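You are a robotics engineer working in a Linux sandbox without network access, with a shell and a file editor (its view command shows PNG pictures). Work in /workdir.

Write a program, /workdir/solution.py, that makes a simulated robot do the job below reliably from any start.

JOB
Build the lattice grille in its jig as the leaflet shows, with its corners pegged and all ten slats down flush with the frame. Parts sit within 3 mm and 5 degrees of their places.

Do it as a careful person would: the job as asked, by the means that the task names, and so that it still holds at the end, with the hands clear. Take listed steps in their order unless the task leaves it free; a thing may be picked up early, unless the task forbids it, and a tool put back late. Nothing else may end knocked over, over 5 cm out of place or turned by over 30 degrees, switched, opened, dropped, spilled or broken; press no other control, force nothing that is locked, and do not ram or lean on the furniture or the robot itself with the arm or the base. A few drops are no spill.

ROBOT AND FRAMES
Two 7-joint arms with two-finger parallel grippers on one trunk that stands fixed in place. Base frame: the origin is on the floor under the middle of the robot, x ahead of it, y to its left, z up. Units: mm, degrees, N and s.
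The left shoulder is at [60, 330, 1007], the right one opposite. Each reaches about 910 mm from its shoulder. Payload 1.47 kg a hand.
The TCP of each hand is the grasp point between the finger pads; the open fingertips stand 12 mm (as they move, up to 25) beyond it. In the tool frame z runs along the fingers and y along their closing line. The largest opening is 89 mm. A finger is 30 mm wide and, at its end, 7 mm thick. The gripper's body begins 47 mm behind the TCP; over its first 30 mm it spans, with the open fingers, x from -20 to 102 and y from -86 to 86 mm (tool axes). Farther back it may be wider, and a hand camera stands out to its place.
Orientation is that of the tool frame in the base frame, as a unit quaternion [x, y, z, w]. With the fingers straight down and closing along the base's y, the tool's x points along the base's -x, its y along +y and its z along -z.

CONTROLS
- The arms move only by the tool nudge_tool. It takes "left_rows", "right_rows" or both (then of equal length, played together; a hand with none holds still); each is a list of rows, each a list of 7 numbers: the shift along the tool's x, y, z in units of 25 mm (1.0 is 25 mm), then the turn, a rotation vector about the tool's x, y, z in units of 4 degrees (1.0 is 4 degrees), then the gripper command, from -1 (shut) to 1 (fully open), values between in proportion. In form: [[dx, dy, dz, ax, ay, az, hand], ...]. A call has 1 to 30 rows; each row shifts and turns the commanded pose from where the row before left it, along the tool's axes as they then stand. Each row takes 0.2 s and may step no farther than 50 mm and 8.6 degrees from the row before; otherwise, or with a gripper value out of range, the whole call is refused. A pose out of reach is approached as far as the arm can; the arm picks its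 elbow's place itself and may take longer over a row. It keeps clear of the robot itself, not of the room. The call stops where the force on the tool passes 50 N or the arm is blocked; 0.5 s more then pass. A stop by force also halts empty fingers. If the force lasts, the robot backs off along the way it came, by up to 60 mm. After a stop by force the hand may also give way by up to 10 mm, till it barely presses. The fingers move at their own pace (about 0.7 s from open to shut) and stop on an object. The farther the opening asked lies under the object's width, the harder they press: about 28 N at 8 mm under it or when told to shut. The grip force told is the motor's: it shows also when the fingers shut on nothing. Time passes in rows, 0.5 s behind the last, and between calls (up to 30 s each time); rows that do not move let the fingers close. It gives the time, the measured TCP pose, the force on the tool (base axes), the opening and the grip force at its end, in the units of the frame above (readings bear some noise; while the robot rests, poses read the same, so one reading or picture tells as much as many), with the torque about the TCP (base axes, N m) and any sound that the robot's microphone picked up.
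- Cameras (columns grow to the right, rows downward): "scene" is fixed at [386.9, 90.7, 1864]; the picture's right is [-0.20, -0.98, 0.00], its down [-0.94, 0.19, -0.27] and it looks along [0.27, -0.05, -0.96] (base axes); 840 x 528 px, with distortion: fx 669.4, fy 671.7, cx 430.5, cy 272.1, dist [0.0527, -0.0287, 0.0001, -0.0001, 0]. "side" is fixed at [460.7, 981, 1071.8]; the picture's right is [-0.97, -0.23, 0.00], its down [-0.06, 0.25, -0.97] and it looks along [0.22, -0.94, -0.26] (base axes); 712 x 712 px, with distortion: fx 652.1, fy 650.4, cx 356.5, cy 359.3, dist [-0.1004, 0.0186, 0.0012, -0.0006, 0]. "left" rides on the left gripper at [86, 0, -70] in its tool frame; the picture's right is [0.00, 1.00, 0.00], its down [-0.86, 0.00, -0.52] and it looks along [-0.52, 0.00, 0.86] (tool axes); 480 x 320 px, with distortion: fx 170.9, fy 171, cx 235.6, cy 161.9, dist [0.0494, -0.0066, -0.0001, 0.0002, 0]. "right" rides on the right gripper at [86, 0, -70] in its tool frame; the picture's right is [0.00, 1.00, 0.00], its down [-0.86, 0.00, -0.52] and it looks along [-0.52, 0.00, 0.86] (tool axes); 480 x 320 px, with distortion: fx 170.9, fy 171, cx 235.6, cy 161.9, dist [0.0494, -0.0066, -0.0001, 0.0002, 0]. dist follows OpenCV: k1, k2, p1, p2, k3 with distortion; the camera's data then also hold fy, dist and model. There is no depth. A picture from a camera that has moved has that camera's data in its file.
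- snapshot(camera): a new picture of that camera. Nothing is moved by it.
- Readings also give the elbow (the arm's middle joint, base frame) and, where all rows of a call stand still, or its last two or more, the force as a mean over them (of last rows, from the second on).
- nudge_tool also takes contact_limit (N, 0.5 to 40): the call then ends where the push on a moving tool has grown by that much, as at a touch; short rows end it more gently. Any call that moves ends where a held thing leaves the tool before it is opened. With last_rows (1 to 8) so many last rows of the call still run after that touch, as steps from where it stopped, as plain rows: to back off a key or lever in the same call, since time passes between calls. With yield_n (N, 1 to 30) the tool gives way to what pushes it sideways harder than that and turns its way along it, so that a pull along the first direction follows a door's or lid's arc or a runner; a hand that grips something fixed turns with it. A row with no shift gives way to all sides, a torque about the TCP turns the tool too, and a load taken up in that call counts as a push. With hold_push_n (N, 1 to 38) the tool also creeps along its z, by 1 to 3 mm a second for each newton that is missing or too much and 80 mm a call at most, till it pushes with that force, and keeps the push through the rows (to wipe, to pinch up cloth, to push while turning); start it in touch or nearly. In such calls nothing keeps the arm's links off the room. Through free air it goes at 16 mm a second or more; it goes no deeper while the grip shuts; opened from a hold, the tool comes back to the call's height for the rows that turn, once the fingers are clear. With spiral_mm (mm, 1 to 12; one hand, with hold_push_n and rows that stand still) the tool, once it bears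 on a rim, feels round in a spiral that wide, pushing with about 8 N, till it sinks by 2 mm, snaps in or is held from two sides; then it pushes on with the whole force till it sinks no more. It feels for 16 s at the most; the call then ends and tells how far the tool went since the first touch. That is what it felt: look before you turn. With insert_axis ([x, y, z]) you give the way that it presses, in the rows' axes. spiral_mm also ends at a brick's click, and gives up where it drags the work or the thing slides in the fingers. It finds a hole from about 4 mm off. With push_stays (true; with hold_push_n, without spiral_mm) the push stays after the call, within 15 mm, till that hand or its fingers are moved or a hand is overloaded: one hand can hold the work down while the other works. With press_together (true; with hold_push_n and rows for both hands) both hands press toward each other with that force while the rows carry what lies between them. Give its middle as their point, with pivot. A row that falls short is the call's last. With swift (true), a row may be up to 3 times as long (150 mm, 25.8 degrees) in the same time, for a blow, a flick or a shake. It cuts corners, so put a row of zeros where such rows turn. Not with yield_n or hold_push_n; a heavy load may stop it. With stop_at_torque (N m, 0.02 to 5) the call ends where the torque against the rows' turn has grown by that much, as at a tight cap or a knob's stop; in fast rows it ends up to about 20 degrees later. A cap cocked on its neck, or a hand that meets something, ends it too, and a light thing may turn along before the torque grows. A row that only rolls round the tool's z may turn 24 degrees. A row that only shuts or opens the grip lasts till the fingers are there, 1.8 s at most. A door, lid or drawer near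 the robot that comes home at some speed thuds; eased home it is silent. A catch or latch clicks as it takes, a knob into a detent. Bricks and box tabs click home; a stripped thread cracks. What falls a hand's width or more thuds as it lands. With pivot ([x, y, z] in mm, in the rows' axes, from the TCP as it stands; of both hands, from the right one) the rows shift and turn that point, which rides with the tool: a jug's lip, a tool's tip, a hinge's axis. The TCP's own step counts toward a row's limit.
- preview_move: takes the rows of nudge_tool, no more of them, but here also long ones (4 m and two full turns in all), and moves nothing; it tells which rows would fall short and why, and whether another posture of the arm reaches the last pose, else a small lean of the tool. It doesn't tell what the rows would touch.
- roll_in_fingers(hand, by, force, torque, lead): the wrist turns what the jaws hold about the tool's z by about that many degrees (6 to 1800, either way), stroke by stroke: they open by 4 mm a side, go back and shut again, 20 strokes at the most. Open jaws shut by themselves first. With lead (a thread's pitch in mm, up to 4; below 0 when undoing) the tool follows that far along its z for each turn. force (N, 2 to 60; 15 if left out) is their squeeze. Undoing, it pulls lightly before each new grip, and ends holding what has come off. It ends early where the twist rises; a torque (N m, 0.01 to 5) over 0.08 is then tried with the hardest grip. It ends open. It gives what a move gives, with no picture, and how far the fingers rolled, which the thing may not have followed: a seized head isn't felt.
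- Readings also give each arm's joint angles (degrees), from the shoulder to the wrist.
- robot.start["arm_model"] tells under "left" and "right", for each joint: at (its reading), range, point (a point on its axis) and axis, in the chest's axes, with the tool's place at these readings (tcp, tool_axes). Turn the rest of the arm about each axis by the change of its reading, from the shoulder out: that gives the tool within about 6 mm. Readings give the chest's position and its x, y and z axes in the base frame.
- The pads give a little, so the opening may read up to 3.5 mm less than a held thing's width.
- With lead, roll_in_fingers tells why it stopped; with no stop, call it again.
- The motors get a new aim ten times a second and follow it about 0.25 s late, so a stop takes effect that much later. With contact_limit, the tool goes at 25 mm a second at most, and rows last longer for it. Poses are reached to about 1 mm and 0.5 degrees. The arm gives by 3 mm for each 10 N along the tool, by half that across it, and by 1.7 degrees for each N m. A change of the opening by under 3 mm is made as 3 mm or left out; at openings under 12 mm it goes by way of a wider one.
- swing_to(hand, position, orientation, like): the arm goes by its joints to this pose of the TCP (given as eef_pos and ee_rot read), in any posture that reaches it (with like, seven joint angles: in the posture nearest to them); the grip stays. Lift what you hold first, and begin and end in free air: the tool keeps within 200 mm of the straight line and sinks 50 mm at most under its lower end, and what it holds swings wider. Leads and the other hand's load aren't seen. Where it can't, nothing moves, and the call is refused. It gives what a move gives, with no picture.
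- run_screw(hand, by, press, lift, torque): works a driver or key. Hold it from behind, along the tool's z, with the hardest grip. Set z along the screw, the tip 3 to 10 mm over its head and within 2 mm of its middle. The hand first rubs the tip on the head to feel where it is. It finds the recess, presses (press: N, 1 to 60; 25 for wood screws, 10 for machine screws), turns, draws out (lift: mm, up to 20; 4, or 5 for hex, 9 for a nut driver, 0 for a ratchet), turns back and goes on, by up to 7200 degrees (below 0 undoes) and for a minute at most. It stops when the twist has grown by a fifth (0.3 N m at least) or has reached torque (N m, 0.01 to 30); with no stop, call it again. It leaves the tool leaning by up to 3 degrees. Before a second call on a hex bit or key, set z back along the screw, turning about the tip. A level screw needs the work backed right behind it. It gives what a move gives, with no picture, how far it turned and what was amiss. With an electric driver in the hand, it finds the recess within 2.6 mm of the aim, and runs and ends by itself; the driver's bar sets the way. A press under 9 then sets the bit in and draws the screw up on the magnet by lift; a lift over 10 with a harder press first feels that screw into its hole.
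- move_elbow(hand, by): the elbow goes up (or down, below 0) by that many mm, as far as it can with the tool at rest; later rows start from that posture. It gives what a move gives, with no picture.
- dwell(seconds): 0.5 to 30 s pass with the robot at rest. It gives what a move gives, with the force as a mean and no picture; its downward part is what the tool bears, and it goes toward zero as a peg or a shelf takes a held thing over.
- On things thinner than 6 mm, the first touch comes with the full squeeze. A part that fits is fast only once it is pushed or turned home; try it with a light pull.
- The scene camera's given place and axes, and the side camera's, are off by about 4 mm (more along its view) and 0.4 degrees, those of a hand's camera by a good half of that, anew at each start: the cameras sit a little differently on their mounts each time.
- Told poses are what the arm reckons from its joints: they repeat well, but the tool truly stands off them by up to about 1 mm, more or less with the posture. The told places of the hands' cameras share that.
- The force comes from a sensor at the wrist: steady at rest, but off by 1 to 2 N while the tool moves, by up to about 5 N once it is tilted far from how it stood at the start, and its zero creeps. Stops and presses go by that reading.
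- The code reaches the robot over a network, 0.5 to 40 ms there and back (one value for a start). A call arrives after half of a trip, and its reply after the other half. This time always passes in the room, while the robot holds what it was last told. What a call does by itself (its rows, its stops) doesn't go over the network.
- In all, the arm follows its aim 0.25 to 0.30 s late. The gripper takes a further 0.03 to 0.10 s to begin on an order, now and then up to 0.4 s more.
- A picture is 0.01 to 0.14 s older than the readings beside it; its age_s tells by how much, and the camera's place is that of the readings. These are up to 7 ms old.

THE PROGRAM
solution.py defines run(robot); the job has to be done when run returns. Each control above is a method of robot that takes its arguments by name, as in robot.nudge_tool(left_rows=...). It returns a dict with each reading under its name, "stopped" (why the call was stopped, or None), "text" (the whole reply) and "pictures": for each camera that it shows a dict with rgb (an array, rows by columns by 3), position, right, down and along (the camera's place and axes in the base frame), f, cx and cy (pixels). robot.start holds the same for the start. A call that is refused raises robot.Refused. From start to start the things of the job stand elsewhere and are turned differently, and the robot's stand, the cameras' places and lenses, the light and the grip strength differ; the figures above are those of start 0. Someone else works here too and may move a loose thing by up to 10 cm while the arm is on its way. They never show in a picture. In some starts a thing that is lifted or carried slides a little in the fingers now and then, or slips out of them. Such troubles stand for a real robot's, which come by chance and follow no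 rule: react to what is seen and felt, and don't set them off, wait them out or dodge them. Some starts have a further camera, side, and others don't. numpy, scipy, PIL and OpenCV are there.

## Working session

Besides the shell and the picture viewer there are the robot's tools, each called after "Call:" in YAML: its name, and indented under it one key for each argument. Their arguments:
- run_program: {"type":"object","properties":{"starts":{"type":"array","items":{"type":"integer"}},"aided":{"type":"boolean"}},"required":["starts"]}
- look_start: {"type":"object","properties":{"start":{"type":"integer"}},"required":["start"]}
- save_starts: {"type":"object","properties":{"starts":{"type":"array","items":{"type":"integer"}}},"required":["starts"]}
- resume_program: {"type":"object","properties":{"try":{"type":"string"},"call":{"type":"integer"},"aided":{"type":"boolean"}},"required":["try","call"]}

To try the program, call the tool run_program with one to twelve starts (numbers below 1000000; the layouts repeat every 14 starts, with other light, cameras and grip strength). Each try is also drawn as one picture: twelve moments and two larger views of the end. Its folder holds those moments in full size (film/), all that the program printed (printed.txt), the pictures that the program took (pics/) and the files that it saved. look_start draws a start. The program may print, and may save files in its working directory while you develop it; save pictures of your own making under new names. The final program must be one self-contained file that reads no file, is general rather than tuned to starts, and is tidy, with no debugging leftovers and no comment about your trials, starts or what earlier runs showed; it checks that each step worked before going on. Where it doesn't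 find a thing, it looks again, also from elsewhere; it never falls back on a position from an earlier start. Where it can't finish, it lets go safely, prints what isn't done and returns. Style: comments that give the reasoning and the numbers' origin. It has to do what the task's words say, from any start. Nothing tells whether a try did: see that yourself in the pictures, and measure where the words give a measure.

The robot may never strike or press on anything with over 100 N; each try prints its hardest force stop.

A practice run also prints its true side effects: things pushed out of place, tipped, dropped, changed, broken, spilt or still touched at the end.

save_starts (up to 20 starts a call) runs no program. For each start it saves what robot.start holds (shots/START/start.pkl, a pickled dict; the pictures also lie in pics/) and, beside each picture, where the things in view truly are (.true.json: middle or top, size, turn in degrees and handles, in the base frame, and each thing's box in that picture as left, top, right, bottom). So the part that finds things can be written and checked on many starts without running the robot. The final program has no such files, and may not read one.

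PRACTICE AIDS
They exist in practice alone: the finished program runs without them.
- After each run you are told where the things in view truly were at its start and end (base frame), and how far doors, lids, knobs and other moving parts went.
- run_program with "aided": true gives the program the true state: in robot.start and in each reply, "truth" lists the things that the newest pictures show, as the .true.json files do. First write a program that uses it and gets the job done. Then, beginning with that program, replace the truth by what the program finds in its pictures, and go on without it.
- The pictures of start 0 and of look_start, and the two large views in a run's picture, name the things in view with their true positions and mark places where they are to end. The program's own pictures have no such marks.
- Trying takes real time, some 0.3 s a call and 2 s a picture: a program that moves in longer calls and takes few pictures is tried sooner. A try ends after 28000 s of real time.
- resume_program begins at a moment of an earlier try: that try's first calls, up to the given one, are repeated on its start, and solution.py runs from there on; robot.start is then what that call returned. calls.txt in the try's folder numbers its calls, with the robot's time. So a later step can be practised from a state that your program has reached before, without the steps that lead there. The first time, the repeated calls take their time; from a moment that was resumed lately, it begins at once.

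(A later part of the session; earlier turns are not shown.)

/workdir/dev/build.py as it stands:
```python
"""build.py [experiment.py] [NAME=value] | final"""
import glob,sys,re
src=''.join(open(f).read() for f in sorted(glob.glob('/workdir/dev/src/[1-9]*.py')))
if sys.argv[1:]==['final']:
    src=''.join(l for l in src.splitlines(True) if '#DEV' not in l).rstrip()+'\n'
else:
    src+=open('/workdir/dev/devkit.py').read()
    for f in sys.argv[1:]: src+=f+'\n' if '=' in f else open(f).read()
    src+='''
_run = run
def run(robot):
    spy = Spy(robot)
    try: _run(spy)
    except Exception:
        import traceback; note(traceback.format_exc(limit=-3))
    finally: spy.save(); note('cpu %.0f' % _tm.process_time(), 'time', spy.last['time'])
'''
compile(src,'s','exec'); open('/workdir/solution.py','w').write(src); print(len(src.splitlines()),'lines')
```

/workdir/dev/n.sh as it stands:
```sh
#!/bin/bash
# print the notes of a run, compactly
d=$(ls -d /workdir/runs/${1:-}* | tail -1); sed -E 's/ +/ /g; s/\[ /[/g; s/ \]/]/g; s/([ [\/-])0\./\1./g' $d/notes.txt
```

```bash
cd /workdir/dev; cat src/70_job.py
```

```text
# ---------------------------------------------------------------------------
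# The job
# ---------------------------------------------------------------------------

SLOP = np.array([0.7, 0.7, 0.7, 0.15, 0.15, 0.15])   # a told camera pose against the true one


class Trouble(Exception):
    """A step didn't work."""


class Job:
    def __init__(self, robot):
        self.robot = robot
        self.arms = [Arm(robot, "left"), Arm(robot, "right")]
        self.scene_mount = Offset()
        self.bench, self.jig = Thing(BENCH, step(z=BENCH_Z)), Thing(JIG, step(z=BENCH_Z))
        self.world = [self.bench, self.jig]
        self.loose = []       # parts still to be built in
        self.built = {}       # the others, each with the pose that the leaflet gives it

    def besides(self, thing):
        return [other for other in self.world if other is not thing]

    def look(self, arm=None):
        """A new view by this arm's camera, or else by the scene camera."""
        camera, mount = (arm.name, arm.mount) if arm else ("scene", self.scene_mount)
        view = View(self.robot.snapshot(camera=camera)["pictures"][camera], mount)
        view.screens = [Thing(gripper_shape(round(each.gap), 2), each.pose) for each in self.arms]
        return view

    def park(self, arm):
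        """Beside the robot and short of the bench, where the arm hides nothing."""
        arm.travel(arm.leaning(np.array([420, 560 * arm.side, 1000]), 0))

    def feel_board(self, arm):
        """The height of the jig's board. Pictures can't tell it from a mount's error along z."""
        touch = arm.leaning(self.jig.at(-50, 40 * arm.side, BOARD + finger_length(20)), 0)
        arm.opening = 20
        arm.travel(raised(touch, 12))
        if arm.move(raised(touch, -8), stride=1.5, contact_limit=3):
            raise Trouble("the jig's board is not at the height of the bench")
        self.settle()
        note('touch', arm.force)  #DEV
        return arm.pose[2, 3] - finger_length(20)

    def calibrate(self):
        """Find the jig, and with it how each camera really sits."""
        for arm in self.arms:
            self.park(arm)
        scene = self.look()
        if not find(scene, self.jig, [self.bench]):
            raise Trouble("the jig is not in sight")
        self.jig.pose = self.jig.pose @ step(rz=180 * (self.jig.pose[0, 0] < 0))
        as_seen, views = self.jig.pose, []
        slack, heights = {self.jig: [20, 20, 0, 0, 0, 2]}, []
        for arm in self.arms:
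            # A mount's error turns with the hand, while the jig stays: that tells them apart.
            for x, z, lean, twist in ((-70, 150, 0, 125), (-20, 100, 18, 60), (0, 130, 30, 0),
                                      (-20, 90, 12, -60), (-60, 90, 0, -125)):
                arm.travel(arm.leaning(self.jig.at(x, 50 * arm.side, z), lean, twist * arm.side))
                views.append(self.look(arm))
                copy = Thing(JIG, self.jig.pose)
                search(views[-1], copy, [self.bench],
                       grid(row(31, 2), row(31, 2), row(3, 3), [0], [0], row(3, 0.8)))
                fit(views[-1:], [copy], [self.bench], {copy: [5, 5, 5, 0.3, 0.3, 1]})
                if len(views) == 1:
                    self.jig.pose = step(*copy.pose[:2, 3], BENCH_Z, rz=heading(copy.pose[:, 0]))
                slack[views[-1].slop] = SLOP
            slack[arm.mount] = [3, 3, 3, 0.3, 0.3, 0.3]
            heights.append(self.feel_board(arm))
            self.park(arm)
        note('heights', np.array(heights))  #DEV
        for thing in self.jig, self.bench:
            thing.pose = raised(thing.pose, np.mean(heights) - BOARD - BENCH_Z)
        fit(views, [self.jig], self.world, slack, (7, 4, 2.5, 1.5, 1.5))
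        note('jig', between(np.eye(4), self.jig.pose), [between(np.eye(4), a.mount.pose) for a in self.arms])  #DEV
        # Shift the scene camera until it sees the jig where the hands found it.
        self.scene_mount.pose = inv(scene.told) @ self.jig.pose @ inv(as_seen) @ scene.told
        return scene

    def survey(self, scene):
        """Find every part. Each thing found is left aside in the search for the next."""
        def found(shape):
            thing = Thing(shape, self.bench.pose)
            if not find(scene, thing, self.world):
                raise Trouble(f"a {shape.name} is not in sight")
            return thing.pose

        def add(shape, *poses):
            things = [Thing(shape, pose) for pose in poses]
            self.world += things
            self.loose += things if shape in HANDLING else []

        for rack, part, count in (MAPLE_RACK, MAPLE_SLAT, 6), (WALNUT_RACK, WALNUT_SLAT, 4):
            pose = found(loaded(rack, part, count))
            add(rack, pose)
            add(part, *(pose @ step(0, y, RACK_FLOOR) for y in row(count, RACK_PITCH)))
        for shape in RAIL, RAIL, PEG_BLOCK, STILE, STILE:
            pose = found(shape)
            add(shape, pose)
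            if shape is PEG_BLOCK:
                add(PEG, *(pose @ step(x, 0, PEG_FLOOR) for x in row(4, PEG_PITCH)))

    def settle(self):
        """The arms sway by some tenths of a millimetre for a second after a move."""
        reply = self.robot.dwell(seconds=0.8)
        for arm in self.arms:
            arm.read(reply)

    def sight(self, arm, thing, spread):
        """Measure a standing part with the hand's camera, up to spread mm from where it was."""
        self.settle()
        arm.trim_aim()
        view, before = self.look(arm), thing.pose
        shifts, turning = np.arange(-spread, spread + 1, 1.5), thing.shape is not PEG
        search(view, thing, self.world, grid(shifts, shifts, [0], [0], [0], row(7 if turning else 1, 0.6)))
        fit([view], [thing], self.world, {thing: [3, 3, 0.6, 0, 0, 2 * turning]}, (3, 1.5, 1.5))
        note('sight', thing.shape.name, between(before, thing.pose), show(view, [thing], self.world), truth(thing))  #DEV
        if Outline(view, thing, self.world).agreement() < 0.4:
            raise Trouble(f"the {thing.shape.name} is not where it was")

    def pick(self, arm, thing, grasp):
        handling = HANDLING[thing.shape]
        arm.opening = handling.opening
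        arm.travel(raised(thing.pose @ grasp, 50))
        self.sight(arm, thing, 12)
        arm.move(raised(thing.pose @ grasp, handling.bite + 5))
        self.sight(arm, thing, 3)
        if not arm.move(raised(thing.pose @ grasp, handling.bite + 2), thing.pose @ grasp,
                        stride=4, contact_limit=6):
            raise Trouble("the fingers met something")
        arm.grip(0)
        note('  gap', arm.gap, arm.force)  #DEV
        arm.load, arm.hold = thing, inv(arm.pose) @ thing.pose
        arm.hold[1, 3] -= apply(arm.hold, (0, 0, thing.shape.size[2] - handling.bite / 2))[1]
        arm.move(raised(arm.aim, 32), stride=8)
        self.settle()
        self.watch(arm, [self.look(arm)])

    def views_of_frame(self, arms):
        """Views by these arms, each tied to the jig; they also show if a bar has shifted."""
        self.settle()
        views = [self.look(arm) for arm in arms]
        bars = [part for part in self.built if part.shape in (RAIL, STILE)]
        fit(views, bars + [self.jig], self.world,
            {view.slop: SLOP for view in views} | {bar: [0.2, 0.2, 0, 0, 0, 0.1] for bar in bars},
            (4, 2.5, 1.5))
        return views

    def watch(self, arm, views):
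        """Measure how the load lies in the fingers."""
        thing = arm.load
        before = thing.pose = views[0].pose @ inv(views[0].told @ arm.mount.pose) @ arm.pose @ arm.hold
        askew = abs(np.degrees(arm.hold[1, 2]))
        slack = {PEG: [2, 2, 2, 4, 4, 0], RAIL: [3, 3, 3, askew, 3, 1], STILE: [3, 3, 3, askew, 3, 1]}.get(thing.shape, [2, 1, 2, 0.1, 3, 0.5])
        if thing.shape is not PEG:
            fit(views, [thing], self.world, {thing: slack}, (6, 4, 2.5, 1.5))
        arm.bias = views[0].pose @ inv(views[0].told @ arm.mount.pose)
        arm.hold = inv(arm.bias @ arm.pose) @ thing.pose
        note('  held', between(before, thing.pose), *[show(v, [thing, self.jig, *self.built], self.world) for v in views])  #DEV

    def carried_by_frame(self, shape, nominal):
        """The seat as it really lies: its ends go with the rails or stiles that carry them."""
        ends = apply(nominal, [(x, 0, 0) for x in row(2, shape.size[0] - 8)])
        shifts = []
        for end in ends:
            moved = [apply(part.pose @ inv(pose), end) - end for part, pose in self.built.items()
                     if part.shape in (RAIL, STILE) and part.shape is not shape
                     and abs(apply(inv(pose), end)[1]) < BAR_WIDTH / 2]
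            shifts.append(np.mean(moved or [np.zeros(3)], axis=0))
        turn = wrapped(heading(np.diff(ends + shifts, axis=0)[0]) - heading(nominal[:, 0]))
        return step(*np.mean(shifts, axis=0)[:2]) @ nominal @ step(rz=turn * (shape is not PEG))

    def other(self, arm):
        return self.arms[arm is self.arms[0]]

    def stand_by(self, arm):
        arm.travel(arm.leaning(np.array([560, 400 * arm.side, 930]), 0, -60 * arm.side))

    def least_tilt(self, arm, goal):
        for angle, tilt in tilts(arm.load.shape):
            if arm.can_reach(goal @ tilt @ inv(arm.hold)):
                return angle, tilt
        raise Trouble(f"the {arm.load.shape.name} has turned too far in the fingers")

    def seat(self, arm, nominal):
        thing, helper = arm.load, self.other(arm)
        shape, handling = thing.shape, HANDLING[thing.shape]
        rim = handling.rims[0]
        angle, tilt = self.least_tilt(arm, raised(nominal, rim))
        note('seat', shape.name, arm.name, 'tilt', angle)  #DEV

        def tool(height, x=0, y=0):
            goal = self.carried_by_frame(shape, nominal)
            return inv(arm.bias) @ goal @ step(x, y, height) @ tilt @ inv(arm.hold)

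        def error():
            return between(self.carried_by_frame(shape, nominal), thing.pose)

        arm.travel(tool(rim + 12))
        eyes = [arm]
        if shape is WALNUT_SLAT:
            helper.travel(step(*self.jig.at(-160, 130 * helper.side, 105)) @ step(ry=-15)
                          @ step(rz=-90 * helper.side) @ step(ry=-30) @ DOWN)
            eyes.append(helper)
        self.watch(arm, self.views_of_frame(eyes))
        arm.trim_aim()
        arm.move(tool(rim + 3))
        self.watch(arm, self.views_of_frame(eyes))
        arm.trim_aim()
        note('  above', error())  #DEV
        for rim in handling.rims:
            arm.move(tool(rim + 3), stride=2, contact_limit=5)
            for attempt in range(5):
                free = arm.move(tool(rim - 4), stride=2, contact_limit=4)
                self.watch(arm, self.views_of_frame(eyes))
                note('  dipped', error(), arm.force)  #DEV
                if error()[2] + abs(np.radians(error()[4])) * shape.size[0] / 2 < rim - 1.2:
                    break
                arm.move(tool(rim + 3))
            if angle:
                break
        else:
            arm.move(raised(arm.aim, -error()[2] - 1), stride=3, contact_limit=5)
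            self.watch(arm, self.views_of_frame(eyes))
            note('  down', error(), arm.force)  #DEV
        arm.load = None
        arm.grip(handling.opening)
        arm.move(raised(arm.aim, 30), stride=10)
        thing.pose = self.carried_by_frame(shape, nominal)
        views = self.views_of_frame(eyes)
        fit(views, [thing], self.world, {thing: [1, 1, 2, 0.1, 1, 0.5 * (shape is not PEG)]}, (4, 2.5, 1.5))
        note('  placed', error(), *[show(v, [thing], self.world) for v in views], truth(thing))  #DEV
        thing.pose = nominal @ step(*between(nominal, thing.pose) * FLAT)
        self.built[thing] = nominal
        self.loose.remove(thing)
        self.stand_by(helper)

    def set_down(self, arm, goal):
        thing = arm.load
        tool = goal @ self.least_tilt(arm, goal)[1] @ inv(arm.hold)
        arm.travel(raised(tool, 12))
        arm.move(raised(tool, -2), stride=3, contact_limit=4)
        arm.load, thing.pose = None, goal
        arm.grip(HANDLING[thing.shape].opening)
        arm.move(raised(arm.aim, 30), stride=10)

    def relocate(self, thing):
        for arm in self.arms:
            self.park(arm)
        if not find(self.look(), thing, self.besides(thing)):
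            raise Trouble(f"a {thing.shape.name} is not in sight")

    def drag(self, thing):
        """Hook shut fingers behind a bar that is out of reach and draw it a step nearer."""
        arm = min(self.arms, key=lambda arm: norm(thing.at(0, 0, 0) - arm.shoulder))
        out = (thing.at(0, 0, 0) - arm.shoulder)[:2]
        flip = step(rz=180 * (out @ thing.pose[:2, 1] < 0))
        bar = thing.pose @ flip
        loose = [other for other in self.besides(thing) if other not in (self.bench, self.jig)]
        lengths = [length for length in np.arange(np.clip(norm(out) - 785, 15, 35), 5, -5)
                   if not collides(Thing(thing.shape, bar @ step(y=-length)), loose, 5)]
        hooks = []
        for roll, pitch in sorted(grid(range(20, 58, 2), row(7, 7)), key=lambda a: a[0] + 2 * abs(a[1])):
            pose = step(rx=roll) @ step(ry=-pitch) @ DOWN
            tips = apply(pose, grid(row(2, 24), row(2, 14), [finger_length(0)]))
            low = tips[tips[:, 2] < tips[:, 2].min() + 0.1].mean(0)
            hooks.append(flip @ step(*[0, BAR_WIDTH / 2 + 7, BAR_HEIGHT - 5] - low) @ pose)
        hook = next(hook for hook in hooks if arm.can_reach(raised(thing.pose @ hook, 10)))
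        note('drag', lengths[0], 180 - tilt_of(hook))  #DEV
        self.stand_by(self.other(arm))
        arm.opening = 0
        arm.travel(raised(thing.pose @ hook, 30))
        self.sight(arm, thing, 12)
        arm.move(raised(thing.pose @ hook, 10))
        arm.move(thing.pose @ hook, stride=3, contact_limit=5)
        arm.move(step(*-(lengths[0] + 3) * bar[:3, 1]) @ arm.aim, stride=5, contact_limit=6)
        arm.move(step(*2 * bar[:3, 1]) @ arm.aim, raised(arm.aim, 40))
        self.relocate(thing)
        note('dragged', six(thing.pose), truth(thing))  #DEV

    def build_in(self, shape, seat):
        goal = self.jig.pose @ seat
        for _ in range(6):
            parts = [part for part in self.loose if part.shape is shape]
            plans = [(best_start(self.arms, part, goal, self.besides(part)), part) for part in parts]
            carry, thing = min(plans, key=lambda plan: plan[0].cost if plan[0] else np.inf)
            if not carry:
                self.drag(thing)
                continue
            self.stand_by(self.other(carry.arm))
            self.pick(carry.arm, thing, carry.grasp)
            if norm((carry.goal - goal)[:3, 3]) < 1:
                return self.seat(carry.arm, carry.goal)
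            self.set_down(carry.arm, carry.goal)


def run(robot):
    job = Job(robot)
    if not restore(job):  #DEV
        job.survey(job.calibrate())
    for shape, seat in SEATS[len(job.built):UPTO]:
        checkpoint(job)  #DEV
        job.build_in(shape, seat)
    checkpoint(job)  #DEV
```

```bash
cd /workdir; ls; ls runs; ls runs/013*; ls start0 start0/pics; ls dev/out; dev/n.sh 013 | cut -c1-170 | head -120
```

```text
dev
pics
runs
shots
solution.py
start0
000_replay
002_start0
003_start0
004_start0
005_start0
006_start0
007_start0
008_start0
009_start0
010_start0
011_start0
012_start0
013_start0
calls.txt
cp140.pkl
cp197.pkl
cp227.pkl
cp257.pkl
cp287.pkl
cp317.pkl
cp347.pkl
cp377.pkl
cp407.pkl
cp437.pkl
cp467.pkl
cp497.pkl
cp538.pkl
cp579.pkl
cp620.pkl
cp652.pkl
film
film.png
log.pkl
notes.txt
pics
printed.txt
seen
solution.py
start0:
pics

start0/pics:
000_left.json
000_left.png
000_right.json
000_right.png
000_scene.json
000_scene.png
000_side.json
000_side.png
a.png
b.png
scenes.png
[0] == checkpoint 140 built 3
[0] drag 35.0 39.99999999999997
[4] sight stile [-.41 -1.24 -.43 . . .21] #1 170/.85/.22 true[.32 -.54 1.16] y-102 t0
[11] dragged [853.79 -184.8 738.84 -. . -110.7] true[-.79 -.2 1.16] y-111 t0
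[15] sight stile [-.27 -1.18 .69 -. -. .13] #2 239/.97/.18 true[.22 -.88 .47] y-111 t0
[18] sight stile [.14 .28 .09 . -. .] #3 201/.98/.12 true[.01 -.65 .38] y-111 t0
[20] gap 23.9 [-.1 . .9]
[23] held [-.53 .53 -.07 2.29 -.09 .31] #4 146/.98/.12
[25] STOP row 5 ( touch
[31] sight stile [-.44 .93 -.16 . -. -.34] #5 210/.93/.15 true[.09 -.57 1.1] y-90 t0
[34] sight stile [.22 .01 -.18 . . -.02] #6 198/.89/.19 true[.08 -.35 1.28] y-90 t0
[36] gap 23.9 [.1 -1.1 1.6]
[39] held [-.41 -.2 .39 .01 .36 .27] #7 113/.96/.25
[39] seat stile left tilt 0
[42] held [.28 .39 -.46 .01 .55 .17] #8 104/.98/.28
[45] held [.01 -.07 .3 . .18 -.05] #9 104/.98/.25
[45] above [.41 .1 17.32 .17 -.18 -.03]
[49] held [-.08 .13 .11 . -.1 -.06] #10 103/.98/.26
[49] dipped [.3 .19 8.8 .27 -.34 -.07] [-.4 -.2 -1.2]
[52] held [-.37 -.33 .04 . .1 .03] #11 103/.98/.26
[52] down [-.18 .19 -.08 .11 -.19 -.14] [-.4 -.3 -.9]
[56] placed [.01 .19 -.03 .01 -.16 -.12] #12 194/.96/.21 true[.18 -.23 .97] y0 t0
[57] == checkpoint 197 built 4
[61] sight peg [-.41 .44 .01 . . -.] #13 25/1.00/.08 true[5.75 91.57 .73] y-93 t0
[64] sight peg [.12 .02 -.07 . . .] #14 26/1.00/.22 true[5.77 91.45 .79] y-93 t0
[66] gap 15.3 [-.2 .3 2.1]
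[69] held [. . . . -. .] #15 30/.37/1.04
[69] seat peg right tilt 0
[72] held [. -. . . . .] #16 25/.88/.61
[75] held [. . . -. . .] #17 7/.71/.76
[75] above [.15 . 27.17 .28 -.09 -.1]
[79] held [-. -. . . -. -.] #18 7/.29/1.07
[79] dipped [-.25 -.13 20.48 .29 -.07 -.1] [-.2 -.3 1.3]
[82] held [. . . . . .] #19 5/.20/1.44
[82] down [-.39 -.14 -1.04 .14 -.06 -.] [1.1 . 2.3]
[86] placed [-.15 .17 .09 -. -.03 .] #20 25/1.00/.25 true[-251.3 98.1 -9.15] y-93 t0
[87] == checkpoint 227 built 5
[91] sight peg [-.13 -.61 .03 . -. -.] #21 24/1.00/.08 true[2.11 45.42 .7] y-93 t0
[94] sight peg [.18 -.23 -.07 . . .] #22 26/.96/.14 true[1.87 45.26 .77] y-93 t0
[96] gap 15.3 [. .1 -.3]
[99] held [. . . . -. .] #23 32/.38/.34
[99] seat peg left tilt 0
[102] held [. . -. . -. .] #24 32/.88/.29
[105] held [. . . . -. -.] #25 16/.88/.40
[105] above [.46 .24 26.85 .1 -.08 -.26]
[109] held [-. . . -. -. -.] #26 10/1.00/.13
[109] dipped [.25 .55 19.99 .1 -.05 -.36] [-.5 . -.5]
[112] held [-. . . -. . .] #27 12/.42/.63
[112] down [.66 .35 -.29 .14 -.22 -.34] [-.1 .2 2.]
[116] placed [.3 -.25 .64 . -.1 -.] #28 26/1.00/.13 true[-247.41 -105.32 -9.71] y-93 t0
[117] == checkpoint 257 built 6
[121] sight peg [.09 -1.34 -.02 -. . .] #29 26/1.00/.11 true[-.21 -.68 .76] y-92 t0
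[124] sight peg [-.17 -.29 -.09 . . .] #30 28/.89/.71 true[-.49 -.49 .85] y-92 t0
[126] gap 14.8 [.3 .3 .6]
[129] held [. . . -. -. -.] #31 48/.71/.28
[129] seat peg left tilt 0
[132] held [. . . -. -. -.] #32 43/.79/.76
[135] held [-. . -. -. -. -.] #33 35/.69/.38
[135] above [.2 -.66 26.38 -.18 -.12 .14]
[139] held [. . -. -. . .] #34 14/.79/.31
[139] dipped [-.09 -.5 18.96 -.14 .03 -.38] [-.5 .1 .2]
[142] held [. . . -. . -.] #35 10/.00/9.00
[142] down [.06 -.88 .09 -.15 .03 -.38] [.1 .1 1.5]
[146] placed [-.18 -.25 .43 . -.09 .] #36 20/1.00/.12 true[-.11 -.34 .5] y-179 t0
[147] == checkpoint 287 built 7
[151] sight peg [.24 -1.29 -.01 -. . .] #37 26/1.00/.11 true[.26 -.76 .75] y-93 t0
[154] sight peg [-.1 -.16 -.09 -. . .] #38 30/.90/.57 true[.11 -.65 .84] y-93 t0
[156] gap 14.8 [-.1 .2 .5]
[159] held [. . . -. . -.] #39 48/.71/.38
[159] seat peg left tilt 0
[162] held [. . . . . -.] #40 40/1.00/.43
[165] held [. . . -. -. -.] #41 29/.97/.65
[165] above [.69 .25 27.07 .12 -.29 -.09]
[169] held [-. . . . -. .] #42 16/.94/.31
[169] dipped [.07 -.12 20.35 .23 .16 .02] [.2 . .3]
[170] STOP row 8 ( touch
[172] held [. . -. . . -.] #43 6/1.00/.20
[172] down [-.14 -.13 .11 .2 .18 -.01] [-.1 .2 .3]
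[176] placed [-.44 .27 1.31 -. -.24 .] #44 23/.91/.52 true[.52 -1.05 -.38] y-180 t0
[177] == checkpoint 317 built 8
[181] sight maple slat [.2 .25 -.35 -. . .18] #45 165/.96/.16 true[.45 -1.15 1.08] y-86 t0
[184] sight maple slat [.02 .06 -.15 -. -. -.04] #46 169/.90/.21 true[.51 -1.17 1.24] y-86 t0
[186] gap 8.0 [-.5 -.2 .6]
[189] held [.14 .09 .09 -. -.37 -.02] #47 61/.98/.21
[189] seat maple slat left tilt 0
[192] held [-.35 -.11 -.23 . -.33 -.03] #48 58/.93/.19
[195] held [-.1 -.49 .15 . .09 -.09] #49 59/.95/.15
[195] above [-.5 -.03 26.54 .13 .36 -.02]
[199] held [.07 .03 -.21 . -.01 -.01] #50 62/.97/.16
[199] dipped [-.18 -.24 19.58 .03 -.09 -.09] [-.1 -.1 .]
[202] held [.76 .03 -.77 -. -.65 -.13] #51 55/.93/.09
[202] down [.94 -.16 -.85 .01 -1.01 -.09] [.4 -.2 2.1]
[206] placed [.92 -.08 -1.08 -. -.58 -.06] #52 144/.81/.14 true[.79 -.73 2.01] y0 t0
[207] == checkpoint 347 built 9
[211] sight maple slat [.45 .2 .02 -. -. .14] #53 165/.96/.21 true[-.17 -1.02 .72] y-86 t0
[214] sight maple slat [-.32 -.44 .25 . . .09] #54 151/.95/.19 true[-.63 -.72 .47] y-86 t0
[216] gap 8.0 [. .1 .8]
[219] held [-.16 .02 -.14 .01 .12 .22] #55 54/1.00/.09
[219] seat maple slat right tilt 0
[222] held [-.19 .66 -.58 -. 1.57 .22] #56 50/.98/.13
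[225] held [-.07 -.08 .31 . -.95 -.12] #57 56/.98/.14
[225] above [.28 -.27 27.54 -.18 -1.04 .]
[229] held [-.09 .03 .03 . -. .05] #58 54/.98/.11
[229] dipped [-.23 -.12 20.72 .1 -.08 .01] [.5 -.3 -.1]
[232] held [.39 .02 .34 . -.09 -.03] #59 46/.98/.11
[232] down [-.67 -.12 .39 .14 .09 .04] [1.6 .8 2.8]
[236] placed [-.45 -.4 .73 . -.33 .23] #60 141/.84/.13 true[-.65 -.86 .21] y180 t0
[237] == checkpoint 377 built 10
[241] sight maple slat [.38 -.02 .13 -. . .2] #61 165/.97/.16 true[-.48 -.44 .6] y-86 t0
[244] sight maple slat [-.05 -.09 -.13 . . -.04] #62 168/.92/.18 true[-.58 -.39 .73] y-86 t0
[246] gap 8.0 [-.1 .2 .6]
[249] held [.31 -.34 .54 . .29 .08] #63 61/1.00/.11
[249] seat maple slat right tilt 0
[252] held [-.51 1.22 -.43 -.01 .23 -.07] #64 58/.93/.19
[255] held [.07 -.19 .05 -. -.26 -.02] #65 61/.95/.12
[255] above [-.09 .04 27.63 .26 -.08 -.15]
[259] held [-.12 -.05 .24 -. .12 .02] #66 60/.98/.16
[259] dipped [-.2 .03 19.87 .24 .03 -.12] [.4 .2 -.6]
[262] held [-.1 .21 -.31 -. -.05 .09] #67 51/.98/.10
[262] down [-.31 -.02 .07 .21 .11 -.02] [.9 .3 1.2]
```

View /workdir/start0/pics/000_scene.png

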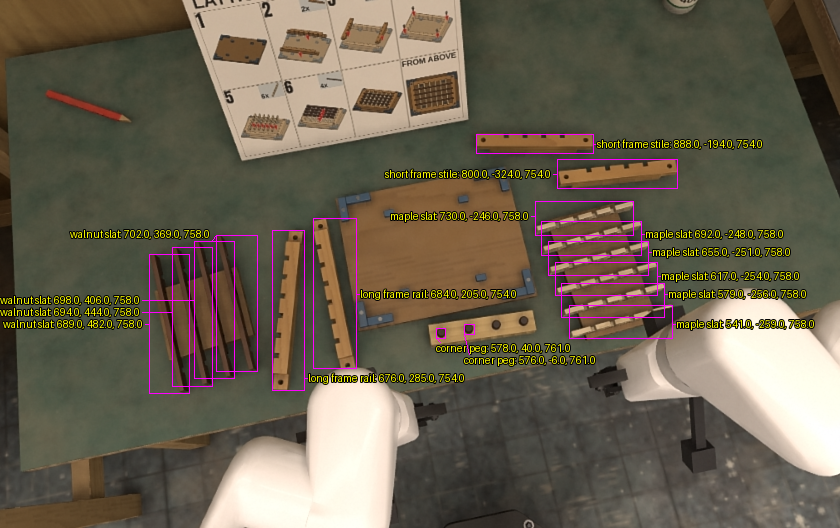

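```bash
cd /workdir/dev; python build.py
```

```text
1167 lines
```

Call:
run_program:
  starts: [1,2,3,4,5,6]
  aided: true

```text
start 1: the program ran to its end; ended at 779 s after 605 calls; force stops 0; side effects: none; picture: runs/014_start1/film.png
truly, at the start (base frame, mm): long frame rail middle [721.0, 210.0, 754.0], turned 3.0 degrees; short frame stile middle [807.0, -330.0, 754.0], turned -93.0 degrees; long frame rail middle [705.0, 273.0, 754.0], turned 2.0 degrees; short frame stile middle [876.0, -303.0, 754.0], turned -89.0 degrees; maple slat middle [540.0, -243.0, 758.0], turned -93.0 degrees; maple slat middle [578.0, -245.0, 758.0], turned -93.0 degrees; maple slat middle [616.0, -247.0, 758.0], turned -93.0 degrees; maple slat middle [654.0, -250.0, 758.0], turned -93.0 degrees; maple slat middle [691.0, -252.0, 758.0], turned -93.0 degrees; maple slat middle [729.0, -254.0, 758.0], turned -93.0 degrees; walnut slat middle [751.0, 467.0, 758.0], turned 7.0 degrees; walnut slat middle [755.0, 429.0, 758.0], turned 7.0 degrees; walnut slat middle [760.0, 391.0, 758.0], turned 7.0 degrees; walnut slat middle [764.0, 353.0, 758.0], turned 7.0 degrees; corner peg middle [538.0, 32.0, 761.0], turned -81.0 degrees; corner peg middle [545.0, -13.0, 761.0], turned -81.0 degrees
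truly, at the end (base frame, mm): long frame rail middle [827.0, 20.0, 763.0], turned 90.0 degrees; short frame stile middle [735.0, 145.0, 763.0], turned -180.0 degrees; long frame rail middle [643.0, 20.0, 763.0], turned -90.0 degrees; short frame stile middle [736.0, -105.0, 763.0], turned 0.0 degrees; maple slat middle [736.0, 103.0, 765.0], turned 0.0 degrees; maple slat middle [736.0, -64.0, 765.0], turned -180.0 degrees; maple slat middle [736.0, -31.0, 765.0], turned -180.0 degrees; maple slat middle [736.0, 3.0, 765.0], turned -180.0 degrees; maple slat middle [736.0, 36.0, 765.0], turned -180.0 degrees; maple slat middle [736.0, 70.0, 765.0], turned -180.0 degrees; walnut slat middle [786.0, 20.0, 765.0], turned -90.0 degrees; walnut slat middle [753.0, 19.0, 765.0], turned -90.0 degrees; walnut slat middle [719.0, 19.0, 765.0], turned -90.0 degrees; walnut slat middle [686.0, 19.0, 765.0], turned -90.0 degrees; corner peg middle [644.0, 144.0, 771.0], turned -178.0 degrees; corner peg middle [644.0, -105.0, 771.0], turned -180.0 degrees

start 2: the program ran to its end; ended at 813 s after 629 calls; force stops 0; side effects: none; picture: runs/014_start2/film.png
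truly, at the start (base frame, mm): long frame rail middle [693.0, 226.0, 754.0], turned 1.0 degrees; short frame stile middle [819.0, -279.0, 754.0], turned -89.0 degrees; long frame rail middle [762.0, 274.0, 754.0], turned 2.0 degrees; short frame stile middle [926.0, -300.0, 754.0], turned -56.0 degrees; maple slat middle [560.0, -236.0, 758.0], turned -107.0 degrees; maple slat middle [596.0, -247.0, 758.0], turned -107.0 degrees; maple slat middle [632.0, -258.0, 758.0], turned -107.0 degrees; maple slat middle [669.0, -269.0, 758.0], turned -107.0 degrees; maple slat middle [705.0, -280.0, 758.0], turned -107.0 degrees; maple slat middle [741.0, -291.0, 758.0], turned -107.0 degrees; walnut slat middle [693.0, 462.0, 758.0], turned 1.0 degrees; walnut slat middle [694.0, 424.0, 758.0], turned 1.0 degrees; walnut slat middle [695.0, 386.0, 758.0], turned 1.0 degrees; walnut slat middle [696.0, 348.0, 758.0], turned 1.0 degrees; corner peg middle [552.0, 26.0, 761.0], turned -90.0 degrees; corner peg middle [552.0, -20.0, 761.0], turned -90.0 degrees
truly, at the end (base frame, mm): long frame rail middle [827.0, 20.0, 763.0], turned 90.0 degrees; short frame stile middle [734.0, 145.0, 763.0], turned -180.0 degrees; long frame rail middle [643.0, 20.0, 763.0], turned -90.0 degrees; short frame stile middle [735.0, -105.0, 763.0], turned 0.0 degrees; maple slat middle [735.0, 103.0, 765.0], turned 0.0 degrees; maple slat middle [735.0, -64.0, 765.0], turned -180.0 degrees; maple slat middle [735.0, -30.0, 765.0], turned -180.0 degrees; maple slat middle [735.0, 3.0, 765.0], turned -180.0 degrees; maple slat middle [734.0, 36.0, 765.0], turned -180.0 degrees; maple slat middle [735.0, 70.0, 765.0], turned -180.0 degrees; walnut slat middle [785.0, 20.0, 765.0],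 turned -90.0 degrees; walnut slat middle [751.0, 20.0, 765.0], turned -90.0 degrees; walnut slat middle [693.0, 295.0, 744.0], turned -9.0 degrees; walnut slat middle [685.0, 19.0, 765.0], turned -90.0 degrees; corner peg middle [643.0, 145.0, 771.0], turned -179.0 degrees; corner peg middle [643.0, -106.0, 771.0], turned -179.0 degrees

start 3: the program ran to its end; ended at 214 s after 111 calls; force stops 0; side effects: none; picture: runs/014_start3/film.png
truly, at the start (base frame, mm): long frame rail middle [714.0, 220.0, 754.0], turned 5.0 degrees; short frame stile middle [825.0, -312.0, 754.0], turned -89.0 degrees; long frame rail middle [716.0, 297.0, 754.0], turned 1.0 degrees; short frame stile middle [877.0, -274.0, 754.0], turned -89.0 degrees; maple slat middle [567.0, -238.0, 758.0], turned -92.0 degrees; maple slat middle [605.0, -240.0, 758.0], turned -92.0 degrees; maple slat middle [643.0, -241.0, 758.0], turned -92.0 degrees; maple slat middle [681.0, -243.0, 758.0], turned -92.0 degrees; maple slat middle [719.0, -244.0, 758.0], turned -92.0 degrees; maple slat middle [757.0, -246.0, 758.0], turned -92.0 degrees; walnut slat middle [693.0, 484.0, 758.0], turned -19.0 degrees; walnut slat middle [681.0, 448.0, 758.0], turned -19.0 degrees; walnut slat middle [669.0, 412.0, 758.0], turned -19.0 degrees; walnut slat middle [656.0, 376.0, 758.0], turned -19.0 degrees; corner peg middle [570.0, 111.0, 761.0], turned -101.0 degrees; corner peg middle [561.0, 66.0, 761.0], turned -101.0 degrees
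truly, at the end (base frame, mm): long frame rail middle [827.0, 20.0, 763.0], turned 90.0 degrees; short frame stile middle [868.0, -310.0, 752.0], turned -78.0 degrees; long frame rail middle [644.0, 19.0, 763.0], turned -90.0 degrees; short frame stile middle [894.0, -273.0, 754.0], turned -81.0 degrees; maple slat middle [567.0, -238.0, 758.0], turned -92.0 degrees; maple slat middle [605.0, -240.0, 758.0], turned -92.0 degrees; maple slat middle [643.0, -241.0, 758.0], turned -92.0 degrees; maple slat middle [681.0, -243.0, 758.0], turned -92.0 degrees; maple slat middle [719.0, -244.0, 758.0], turned -92.0 degrees; maple slat middle [757.0, -246.0, 758.0], turned -92.0 degrees; walnut slat middle [693.0, 484.0, 758.0], turned -19.0 degrees; walnut slat middle [681.0, 448.0, 758.0], turned -19.0 degrees; walnut slat middle [669.0, 412.0, 758.0], turned -19.0 degrees; walnut slat middle [656.0, 376.0, 758.0], turned -19.0 degrees; corner peg middle [570.0, 111.0, 761.0], turned -101.0 degrees; corner peg middle [561.0, 66.0, 761.0], turned -101.0 degrees

start 4: the program ran to its end; ended at 594 s after 424 calls; force stops 0; side effects: grille short is still touched; picture: runs/014_start4/film.png
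truly, at the start (base frame, mm): long frame rail middle [736.0, 212.0, 754.0], turned -1.0 degrees; short frame stile middle [812.0, -329.0, 754.0], turned -93.0 degrees; long frame rail middle [780.0, 288.0, 754.0], turned 12.0 degrees; short frame stile middle [911.0, -221.0, 754.0], turned -95.0 degrees; maple slat middle [556.0, -291.0, 758.0], turned -79.0 degrees; maple slat middle [594.0, -284.0, 758.0], turned -79.0 degrees; maple slat middle [631.0, -277.0, 758.0], turned -79.0 degrees; maple slat middle [668.0, -270.0, 758.0], turned -79.0 degrees; maple slat middle [706.0, -262.0, 758.0], turned -79.0 degrees; maple slat middle [743.0, -255.0, 758.0], turned -79.0 degrees; walnut slat middle [736.0, 479.0, 758.0], turned 8.0 degrees; walnut slat middle [741.0, 441.0, 758.0], turned 8.0 degrees; walnut slat middle [746.0, 404.0, 758.0], turned 8.0 degrees; walnut slat middle [751.0, 366.0, 758.0], turned 8.0 degrees; corner peg middle [562.0, 81.0, 761.0], turned -88.0 degrees; corner peg middle [563.0, 35.0, 761.0], turned -88.0 degrees
truly, at the end (base frame, mm): long frame rail middle [827.0, 19.0, 763.0], turned 90.0 degrees; short frame stile middle [735.0, 143.0, 763.0], turned -180.0 degrees; long frame rail middle [764.0, 253.0, 754.0], turned 0.0 degrees; short frame stile middle [735.0, -105.0, 763.0], turned 0.0 degrees; maple slat middle [735.0, 103.0, 763.0], turned 0.0 degrees; maple slat middle [594.0, -284.0, 758.0], turned -79.0 degrees; maple slat middle [631.0, -277.0, 758.0], turned -79.0 degrees; maple slat middle [668.0, -270.0, 758.0], turned -79.0 degrees; maple slat middle [716.0, -196.0, 778.0], turned -106.0 degrees; maple slat middle [734.0, 70.0, 763.0], turned 180.0 degrees; walnut slat middle [736.0, 479.0, 758.0], turned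 8.0 degrees; walnut slat middle [741.0, 441.0, 758.0], turned 8.0 degrees; walnut slat middle [746.0, 404.0, 758.0], turned 8.0 degrees; walnut slat middle [751.0, 366.0, 758.0], turned 8.0 degrees; corner peg middle [644.0, 143.0, 771.0], turned -111.0 degrees; corner peg middle [644.0, -105.0, 771.0], turned -179.0 degrees

start 5: the program ran to its end; ended at 858 s after 645 calls; force stops 0; side effects: none; picture: runs/014_start5/film.png
truly, at the start (base frame, mm): long frame rail middle [673.0, 220.0, 754.0], turned -6.0 degrees; short frame stile middle [802.0, -318.0, 754.0], turned -79.0 degrees; long frame rail middle [695.0, 284.0, 754.0], turned -2.0 degrees; short frame stile middle [923.0, -288.0, 754.0], turned -78.0 degrees; maple slat middle [538.0, -257.0, 758.0], turned -88.0 degrees; maple slat middle [576.0, -256.0, 758.0], turned -88.0 degrees; maple slat middle [614.0, -255.0, 758.0], turned -88.0 degrees; maple slat middle [652.0, -254.0, 758.0], turned -88.0 degrees; maple slat middle [690.0, -253.0, 758.0], turned -88.0 degrees; maple slat middle [728.0, -252.0, 758.0], turned -88.0 degrees; walnut slat middle [644.0, 460.0, 758.0], turned 5.0 degrees; walnut slat middle [648.0, 422.0, 758.0], turned 5.0 degrees; walnut slat middle [651.0, 385.0, 758.0], turned 5.0 degrees; walnut slat middle [655.0, 347.0, 758.0], turned 5.0 degrees; corner peg middle [564.0, 28.0, 761.0], turned -99.0 degrees; corner peg middle [557.0, -17.0, 761.0], turned -99.0 degrees
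truly, at the end (base frame, mm): long frame rail middle [827.0, 20.0, 763.0], turned 90.0 degrees; short frame stile middle [734.0, 145.0, 763.0], turned 180.0 degrees; long frame rail middle [643.0, 20.0, 763.0], turned -90.0 degrees; short frame stile middle [735.0, -105.0, 763.0], turned 0.0 degrees; maple slat middle [734.0, 103.0, 765.0], turned 0.0 degrees; maple slat middle [735.0, -64.0, 765.0], turned 180.0 degrees; maple slat middle [735.0, -30.0, 765.0], turned 180.0 degrees; maple slat middle [735.0, 3.0, 765.0], turned 180.0 degrees; maple slat middle [735.0, 37.0, 765.0], turned 180.0 degrees; maple slat middle [734.0, 70.0, 765.0], turned 180.0 degrees; walnut slat middle [785.0, 19.0, 765.0], turned -90.0 degrees; walnut slat middle [751.0, 20.0, 765.0], turned -90.0 degrees; walnut slat middle [718.0, 20.0, 765.0], turned -90.0 degrees; walnut slat middle [685.0, 20.0, 765.0], turned -90.0 degrees; corner peg middle [643.0, 145.0, 771.0], turned -178.0 degrees; corner peg middle [644.0, -105.0, 771.0], turned -173.0 degrees

start 6: the program ran to its end; ended at 825 s after 630 calls; force stops 0; side effects: none; picture: runs/014_start6/film.png
truly, at the start (base frame, mm): long frame rail middle [711.0, 219.0, 754.0], turned -2.0 degrees; short frame stile middle [823.0, -298.0, 754.0], turned -91.0 degrees; long frame rail middle [715.0, 267.0, 754.0], turned -1.0 degrees; short frame stile middle [884.0, -247.0, 754.0], turned -93.0 degrees; maple slat middle [563.0, -263.0, 758.0], turned -98.0 degrees; maple slat middle [600.0, -268.0, 758.0], turned -98.0 degrees; maple slat middle [638.0, -274.0, 758.0], turned -98.0 degrees; maple slat middle [676.0, -279.0, 758.0], turned -98.0 degrees; maple slat middle [713.0, -284.0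, 758.0], turned -98.0 degrees; maple slat middle [751.0, -289.0, 758.0], turned -98.0 degrees; walnut slat middle [717.0, 448.0, 758.0], turned 11.0 degrees; walnut slat middle [724.0, 411.0, 758.0], turned 11.0 degrees; walnut slat middle [731.0, 374.0, 758.0], turned 11.0 degrees; walnut slat middle [739.0, 337.0, 758.0], turned 11.0 degrees; corner peg middle [561.0, 62.0, 761.0], turned -91.0 degrees; corner peg middle [560.0, 16.0, 761.0], turned -91.0 degrees
truly, at the end (base frame, mm): long frame rail middle [827.0, 20.0, 763.0], turned 90.0 degrees; short frame stile middle [735.0, 144.0, 763.0], turned -180.0 degrees; long frame rail middle [644.0, 19.0, 763.0], turned -90.0 degrees; short frame stile middle [736.0, -105.0, 763.0], turned 0.0 degrees; maple slat middle [735.0, 103.0, 765.0], turned 0.0 degrees; maple slat middle [736.0, -64.0, 765.0], turned -180.0 degrees; maple slat middle [736.0, -31.0, 765.0], turned -180.0 degrees; maple slat middle [735.0, 3.0, 765.0], turned -180.0 degrees; maple slat middle [735.0, 36.0, 765.0], turned -180.0 degrees; maple slat middle [735.0, 70.0, 765.0], turned -180.0 degrees; walnut slat middle [785.0, 20.0, 765.0], turned -90.0 degrees; walnut slat middle [752.0, 20.0, 765.0], turned -90.0 degrees; walnut slat middle [718.0, 19.0, 765.0], turned -90.0 degrees; walnut slat middle [685.0, 19.0, 765.0], turned -90.0 degrees; corner peg middle [643.0, 145.0, 771.0], turned 169.0 degrees; corner peg middle [644.0, -105.0, 771.0], turned 169.0 degrees
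```

```bash
cd /workdir; ls runs | tail -6
```

```text
014_start1
014_start2
014_start3
014_start4
014_start5
014_start6
```

```bash
cd /workdir; dev/n.sh 014_start2 | cut -c1-170 | tail -62; echo ======; dev/n.sh 014_start3 | cut -c1-170 | tail -22
```

```text
[483] == checkpoint 483 built 14
[487] sight walnut slat [-1.69 .26 -.52 . -. -.04] #118 105/.87/.22 true[-.69 -.65 .31] y1 t0
[490] sight walnut slat [. -.15 -.09 . . .03] #119 72/.78/.24 true[-.7 -.51 .39] y1 t0
[492] gap 7.9 [.5 -.2 .1]
[495] held [-. -.17 .8 . -1.57 -.07] #120 32/1.00/.12
[495] seat walnut slat left tilt 0
[500] held [-.24 .78 -1.65 .01 1.7 -.27] #121 61/.72/.80 #122 136/.67/.28
[504] held [.08 -.65 -.15 .01 -.34 -.02] #123 50/.64/.51 #124 132/.71/.21
[504] above [-.39 -.72 27.04 .18 -.42 -.1]
[509] held [-.4 .2 .91 .01 .44 .08] #125 53/.51/.32 #126 124/.70/.18
[509] dipped [-.53 -.33 20.4 -.22 .28 -.1] [-.7 -.1 -.4]
[511] STOP row 4 ( touch
[514] held [.22 .01 -.61 .01 -.35 -.06] #127 53/.57/.18 #128 116/.71/.19
[514] dipped [.26 -.03 10.31 -.27 -.07 -.19] [-.2 .1 -.2]
[515] STOP row 4 ( touch
[518] held [.39 .08 -.1 .01 -.09 -.01] #129 54/.52/.14 #130 116/.67/.22
[518] down [.61 .15 8.59 -.19 -.06 -.2] [-.2 . .2]
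[523] placed [.52 .36 -.36 .01 -.18 -.23] #131 105/.58/.15 #132 139/.73/.22 true[-.81 -.4 .34] y-90 t0
[524] == checkpoint 524 built 15
[528] sight walnut slat [-1.53 .43 -.63 -. -. -.03] #133 103/.95/.22 true[-1.14 -.82 .41] y1 t0
[531] sight walnut slat [. -.15 -.24 . . .13] #134 72/.61/.33 true[-1.14 -.67 .65] y1 t0
[533] gap 7.9 [.3 -.1 -.3]
[536] held [-. -.16 .55 . -1.55 .17] #135 31/.84/.16
[536] seat walnut slat left tilt 0
[537] STOP row 6 (left hand): the held thing left the tool; the commanded pose is now the measured one
[541] held [. .95 -.15 -. .19 .13] #136 60/.05/.48 #137 -
[545] held [-.58 .45 -2.86 -.01 3.31 .23] #138 61/.18/.60 #139 143/.04/.62
[545] above [-.75 -.26 24.15 -.18 3.39 .26]
[550] held [-.1 .61 1.03 -. .18 -.34] #140 64/.20/.69 #141 136/.07/.29
[550] dipped [-.12 .28 20.73 -.01 .33 -.08] [-.1 .1 .1]
[555] held [.13 -.32 -.62 . -.28 .13] #142 57/.12/.11 #143 122/.16/.16
[555] dipped [-.4 .19 7.34 -.05 . -.15] [. .1 .1]
[556] STOP row 3 ( touch
[559] held [.02 -.25 .37 -. -.45 -.05] #144 57/.11/.13 #145 126/.13/.08
[559] down [-.1 .27 6.74 -.04 -.45 -.19] [-.3 .1 .5]
[564] placed [-.2 -.26 .14 . .62 -.] #146 114/.16/.51 #147 145/.04/.60 true[-33.71 -.99 -.15] y-90 t0
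[565] == checkpoint 565 built 16
[569] sight walnut slat [-1.28 .68 -.11 -. . -.2] #148 99/.75/.32 true[-1.68 -1.07 -.11] y1 t0
[572] sight walnut slat [-1.49 -.44 -.29 . . .38] #149 70/.81/.23 true[-.19 -.61 .19] y1 t0
[574] gap 7.9 [1.1 -.2 .2]
[577] held [-. -.05 1.14 . -2.66 .05] #150 24/.96/.14
[577] seat walnut slat left tilt 1
[582] held [-.15 .31 -1.51 .03 2.56 -.17] #151 61/.56/.42 #152 182/.67/.28
[586] held [-.04 .36 .13 .04 -.08 -.3] #153 68/.57/.69 #154 186/.66/.34
[586] above [-.15 .16 27.43 1.08 .11 -.2]
[591] held [-.2 -.63 .05 .03 .19 .39] #155 60/.55/.19 #156 161/.71/.28
[591] dipped [-.14 -.73 20.03 1.21 .28 .22] [-.4 . -.1]
[596] placed [.31 . -.33 .02 -.02 -.09] #157 108/.70/.34 #158 122/.94/.26 true[-.36 .5 .31] y-90 t0
[597] == checkpoint 597 built 17
[601] sight walnut slat [-2.45 .92 -.14 -. . -.08] #159 108/.95/.38 true[-.8 -1.28 -.08] y1 t0
[604] sight walnut slat [. -.72 -.2 . . .22] #160 70/.90/.19 true[-.81 -.56 .13] y1 t0
[606] gap 7.9 [.8 -.2 -.1]
[609] held [-. -.05 1.18 . -2.75 -.02] #161 26/1.00/.15
[609] seat walnut slat left tilt 9
[614] held [-.09 .89 -2.44 .03 2.86 -.35] #162 62/.53/.32 #163 181/.74/.31
[618] held [-.09 -.3 .02 .03 -.27 -.06] #164 62/.61/.71 #165 191/.74/.23
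[618] above [-.32 -.72 26.72 8.86 -.26 -.33]
[623] held [-.46 .14 -.21 .01 -.17 -.21] #166 64/.55/.75 #167 169/.70/.18
[623] dipped [-.49 .31 19.72 9.21 -.2 -.28] [.9 .2 -.4]
[628] placed [-.12 .11 -.53 .01 .07 .09] #168 154/.58/.23 #169 124/.91/.20 true[-.85 .12 .51] y-90 t0
[629] == checkpoint 629 built 18
[629] cpu 63 time 812.7
======
[83] held [-.01 -.08 -.12 . -.2 -.05] #14 104/.97/.14
[83] down [-.24 .26 5.09 .02 -.52 -.09] [.1 -.2 -1.1]
[87] placed [.38 .12 -.2 .01 .34 -.04] #15 243/.96/.18 true[-.01 .19 -.07] y-90 t0
[88] == checkpoint 88 built 2
[92] sight stile [1.34 .21 -.08 -. -. .01] #16 206/.95/.15 true[.16 .82 -.39] y-89 t0
[95] sight stile [-.3 .2 -.02 -. -. .01] #17 227/.91/.21 true[-.04 .51 -.37] y-89 t0
[97] gap 24.1 [.1 -.5 1.5]
[100] held [-.34 2.65 2.47 9.86 .31 .37] #18 127/.90/.26
[101] STOP row 4 (right hand): the held thing left the tool; the commanded pose is now the measured one
[111] sight stile [-3.01 -12.23 -.14 . -. -.71] #19 184/.10/.52 true[182.51 -277.14 -9.13] y-81 t0
[111] Traceback (most recent call last):
 File "solution.py", line 1095, in build_in
 self.pick(carry.arm, thing, carry.grasp)
 ~~~~~~~~~^^^^^^^^^^^^^^^^^^^^^^^^^^^^^^^
 File "solution.py", line 929, in pick
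 self.sight(arm, thing, 12)
 ~~~~~~~~~~^^^^^^^^^^^^^^^^
 File "solution.py", line 923, in sight
 raise Trouble(f"the {thing.shape.name} is not where it was")
<run_path>.Trouble: the stile is not where it was

[111] cpu 16 time 213.7
```

```bash
cd /workdir; dev/n.sh 014_start4 | cut -c1-170 | sed -n '18,42p'; echo ...;  dev/n.sh 014_start4 | cut -c1-170 | tail -22; cat runs/014_start[234]/printed.txt
```

```text
[57] placed [-.18 -.96 . .03 -.05 -.03] #7 223/.94/.09 true[-.69 -.04 -.22] y90 t0
[58] == checkpoint 58 built 1
[62] sight rail [.38 .33 -.58 -. -. .03] #8 283/.98/.14 true[-1.11 -1.42 .16] y12 t0
[65] sight rail [-.24 .29 .08 . . -.03] #9 227/.99/.18 true[-.82 -1.66 .08] y12 t0
[67] gap 24.0 [-.4 .3 2.]
[70] held [.14 -.05 -.16 . .38 -.04] #10 110/.99/.13
[70] seat rail left tilt 0
[71] STOP row 6 (left hand): the held thing left the tool; the commanded pose is now the measured one
[73] held [. 2.88 -.24 -. .32 .42] #11 87/.01/.07
[76] held [-1.68 -1.45 -5.34 .02 7.26 .64] #12 98/.19/.23
[76] above [-2.33 -1.8 6.47 .1 7.27 .68]
[80] held [-6.57 -.76 -2.88 . 4.38 .16] #13 107/.23/.42
[80] dipped [-6.66 -.85 2.67 -.15 4.44 .23] [-.1 -.2 .2]
[84] held [2.35 -.18 -.24 -. -.27 .15] #14 111/.18/.16
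[84] dipped [2.72 .53 5.28 .15 -.32 -.01] [-.1 -.3 .3]
[87] held [. -.82 -1.5 . 2.53 -.09] #15 113/.14/.06
[87] down [2.96 -.37 -2.73 .19 2.23 -.08] [-.2 -.1 .3]
[91] placed [.01 -.43 -.85 . .25 .03] #16 211/.13/.20 true[183.51 -.44 .63] y90 t0
[92] == checkpoint 92 built 2
[96] sight stile [.3 .29 .04 . . -.1] #17 185/.99/.08 true[-.03 -.44 -.46] y-93 t0
[99] sight stile [.22 -.22 -.08 . . -.01] #18 162/.98/.11 true[.21 -.23 -.38] y-93 t0
[101] gap 24.0 [.2 -.7 .7]
[104] held [-.01 3.1 1.48 8.6 .27 .13] #19 121/.90/.18
[106] STOP row 5 ( touch
[112] sight stile [.75 -1.23 .04 . -. -.08] #20 243/1.00/.15 true[-.53 -1.17 -.26] y90 t0
...
[404] above [.28 .46 26.82 .19 -.02 .12]
[408] held [.01 . . -. . .] #94 52/.00/9.00
[408] dipped [-.33 -.02 19.94 .17 -.06 .11] [-.2 .1 .]
[411] held [. . . . -. -.] #95 45/.00/9.00
[411] down [-.43 .39 -.79 .2 -.05 .14] [-.3 .4 .1]
[415] placed [. .53 -.05 -. .02 .17] #96 139/.00/9.00 true[-1.81 32.66 -2.16] y180 t1
[416] == checkpoint 416 built 11
[420] sight maple slat [-.34 -.71 -.48 -. . -.04] #97 179/.97/.15 true[-.87 -.76 .06] y-79 t0
[423] sight maple slat [-.1 -.14 .12 . . .01] #98 172/.98/.21 true[-1.03 -.68 -.06] y-79 t0
[424] STOP row 5 ( touch
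[424] Traceback (most recent call last):
 File "solution.py", line 1107, in run
 job.build_in(shape, seat)
 ~~~~~~~~~~~~^^^^^^^^^^^^^
 File "solution.py", line 1095, in build_in
 self.pick(carry.arm, thing, carry.grasp)
 ~~~~~~~~~^^^^^^^^^^^^^^^^^^^^^^^^^^^^^^^
 File "solution.py", line 934, in pick
 raise Trouble("the fingers met something")
<run_path>.Trouble: the fingers met something

[424] cpu 36 time 594.1
```

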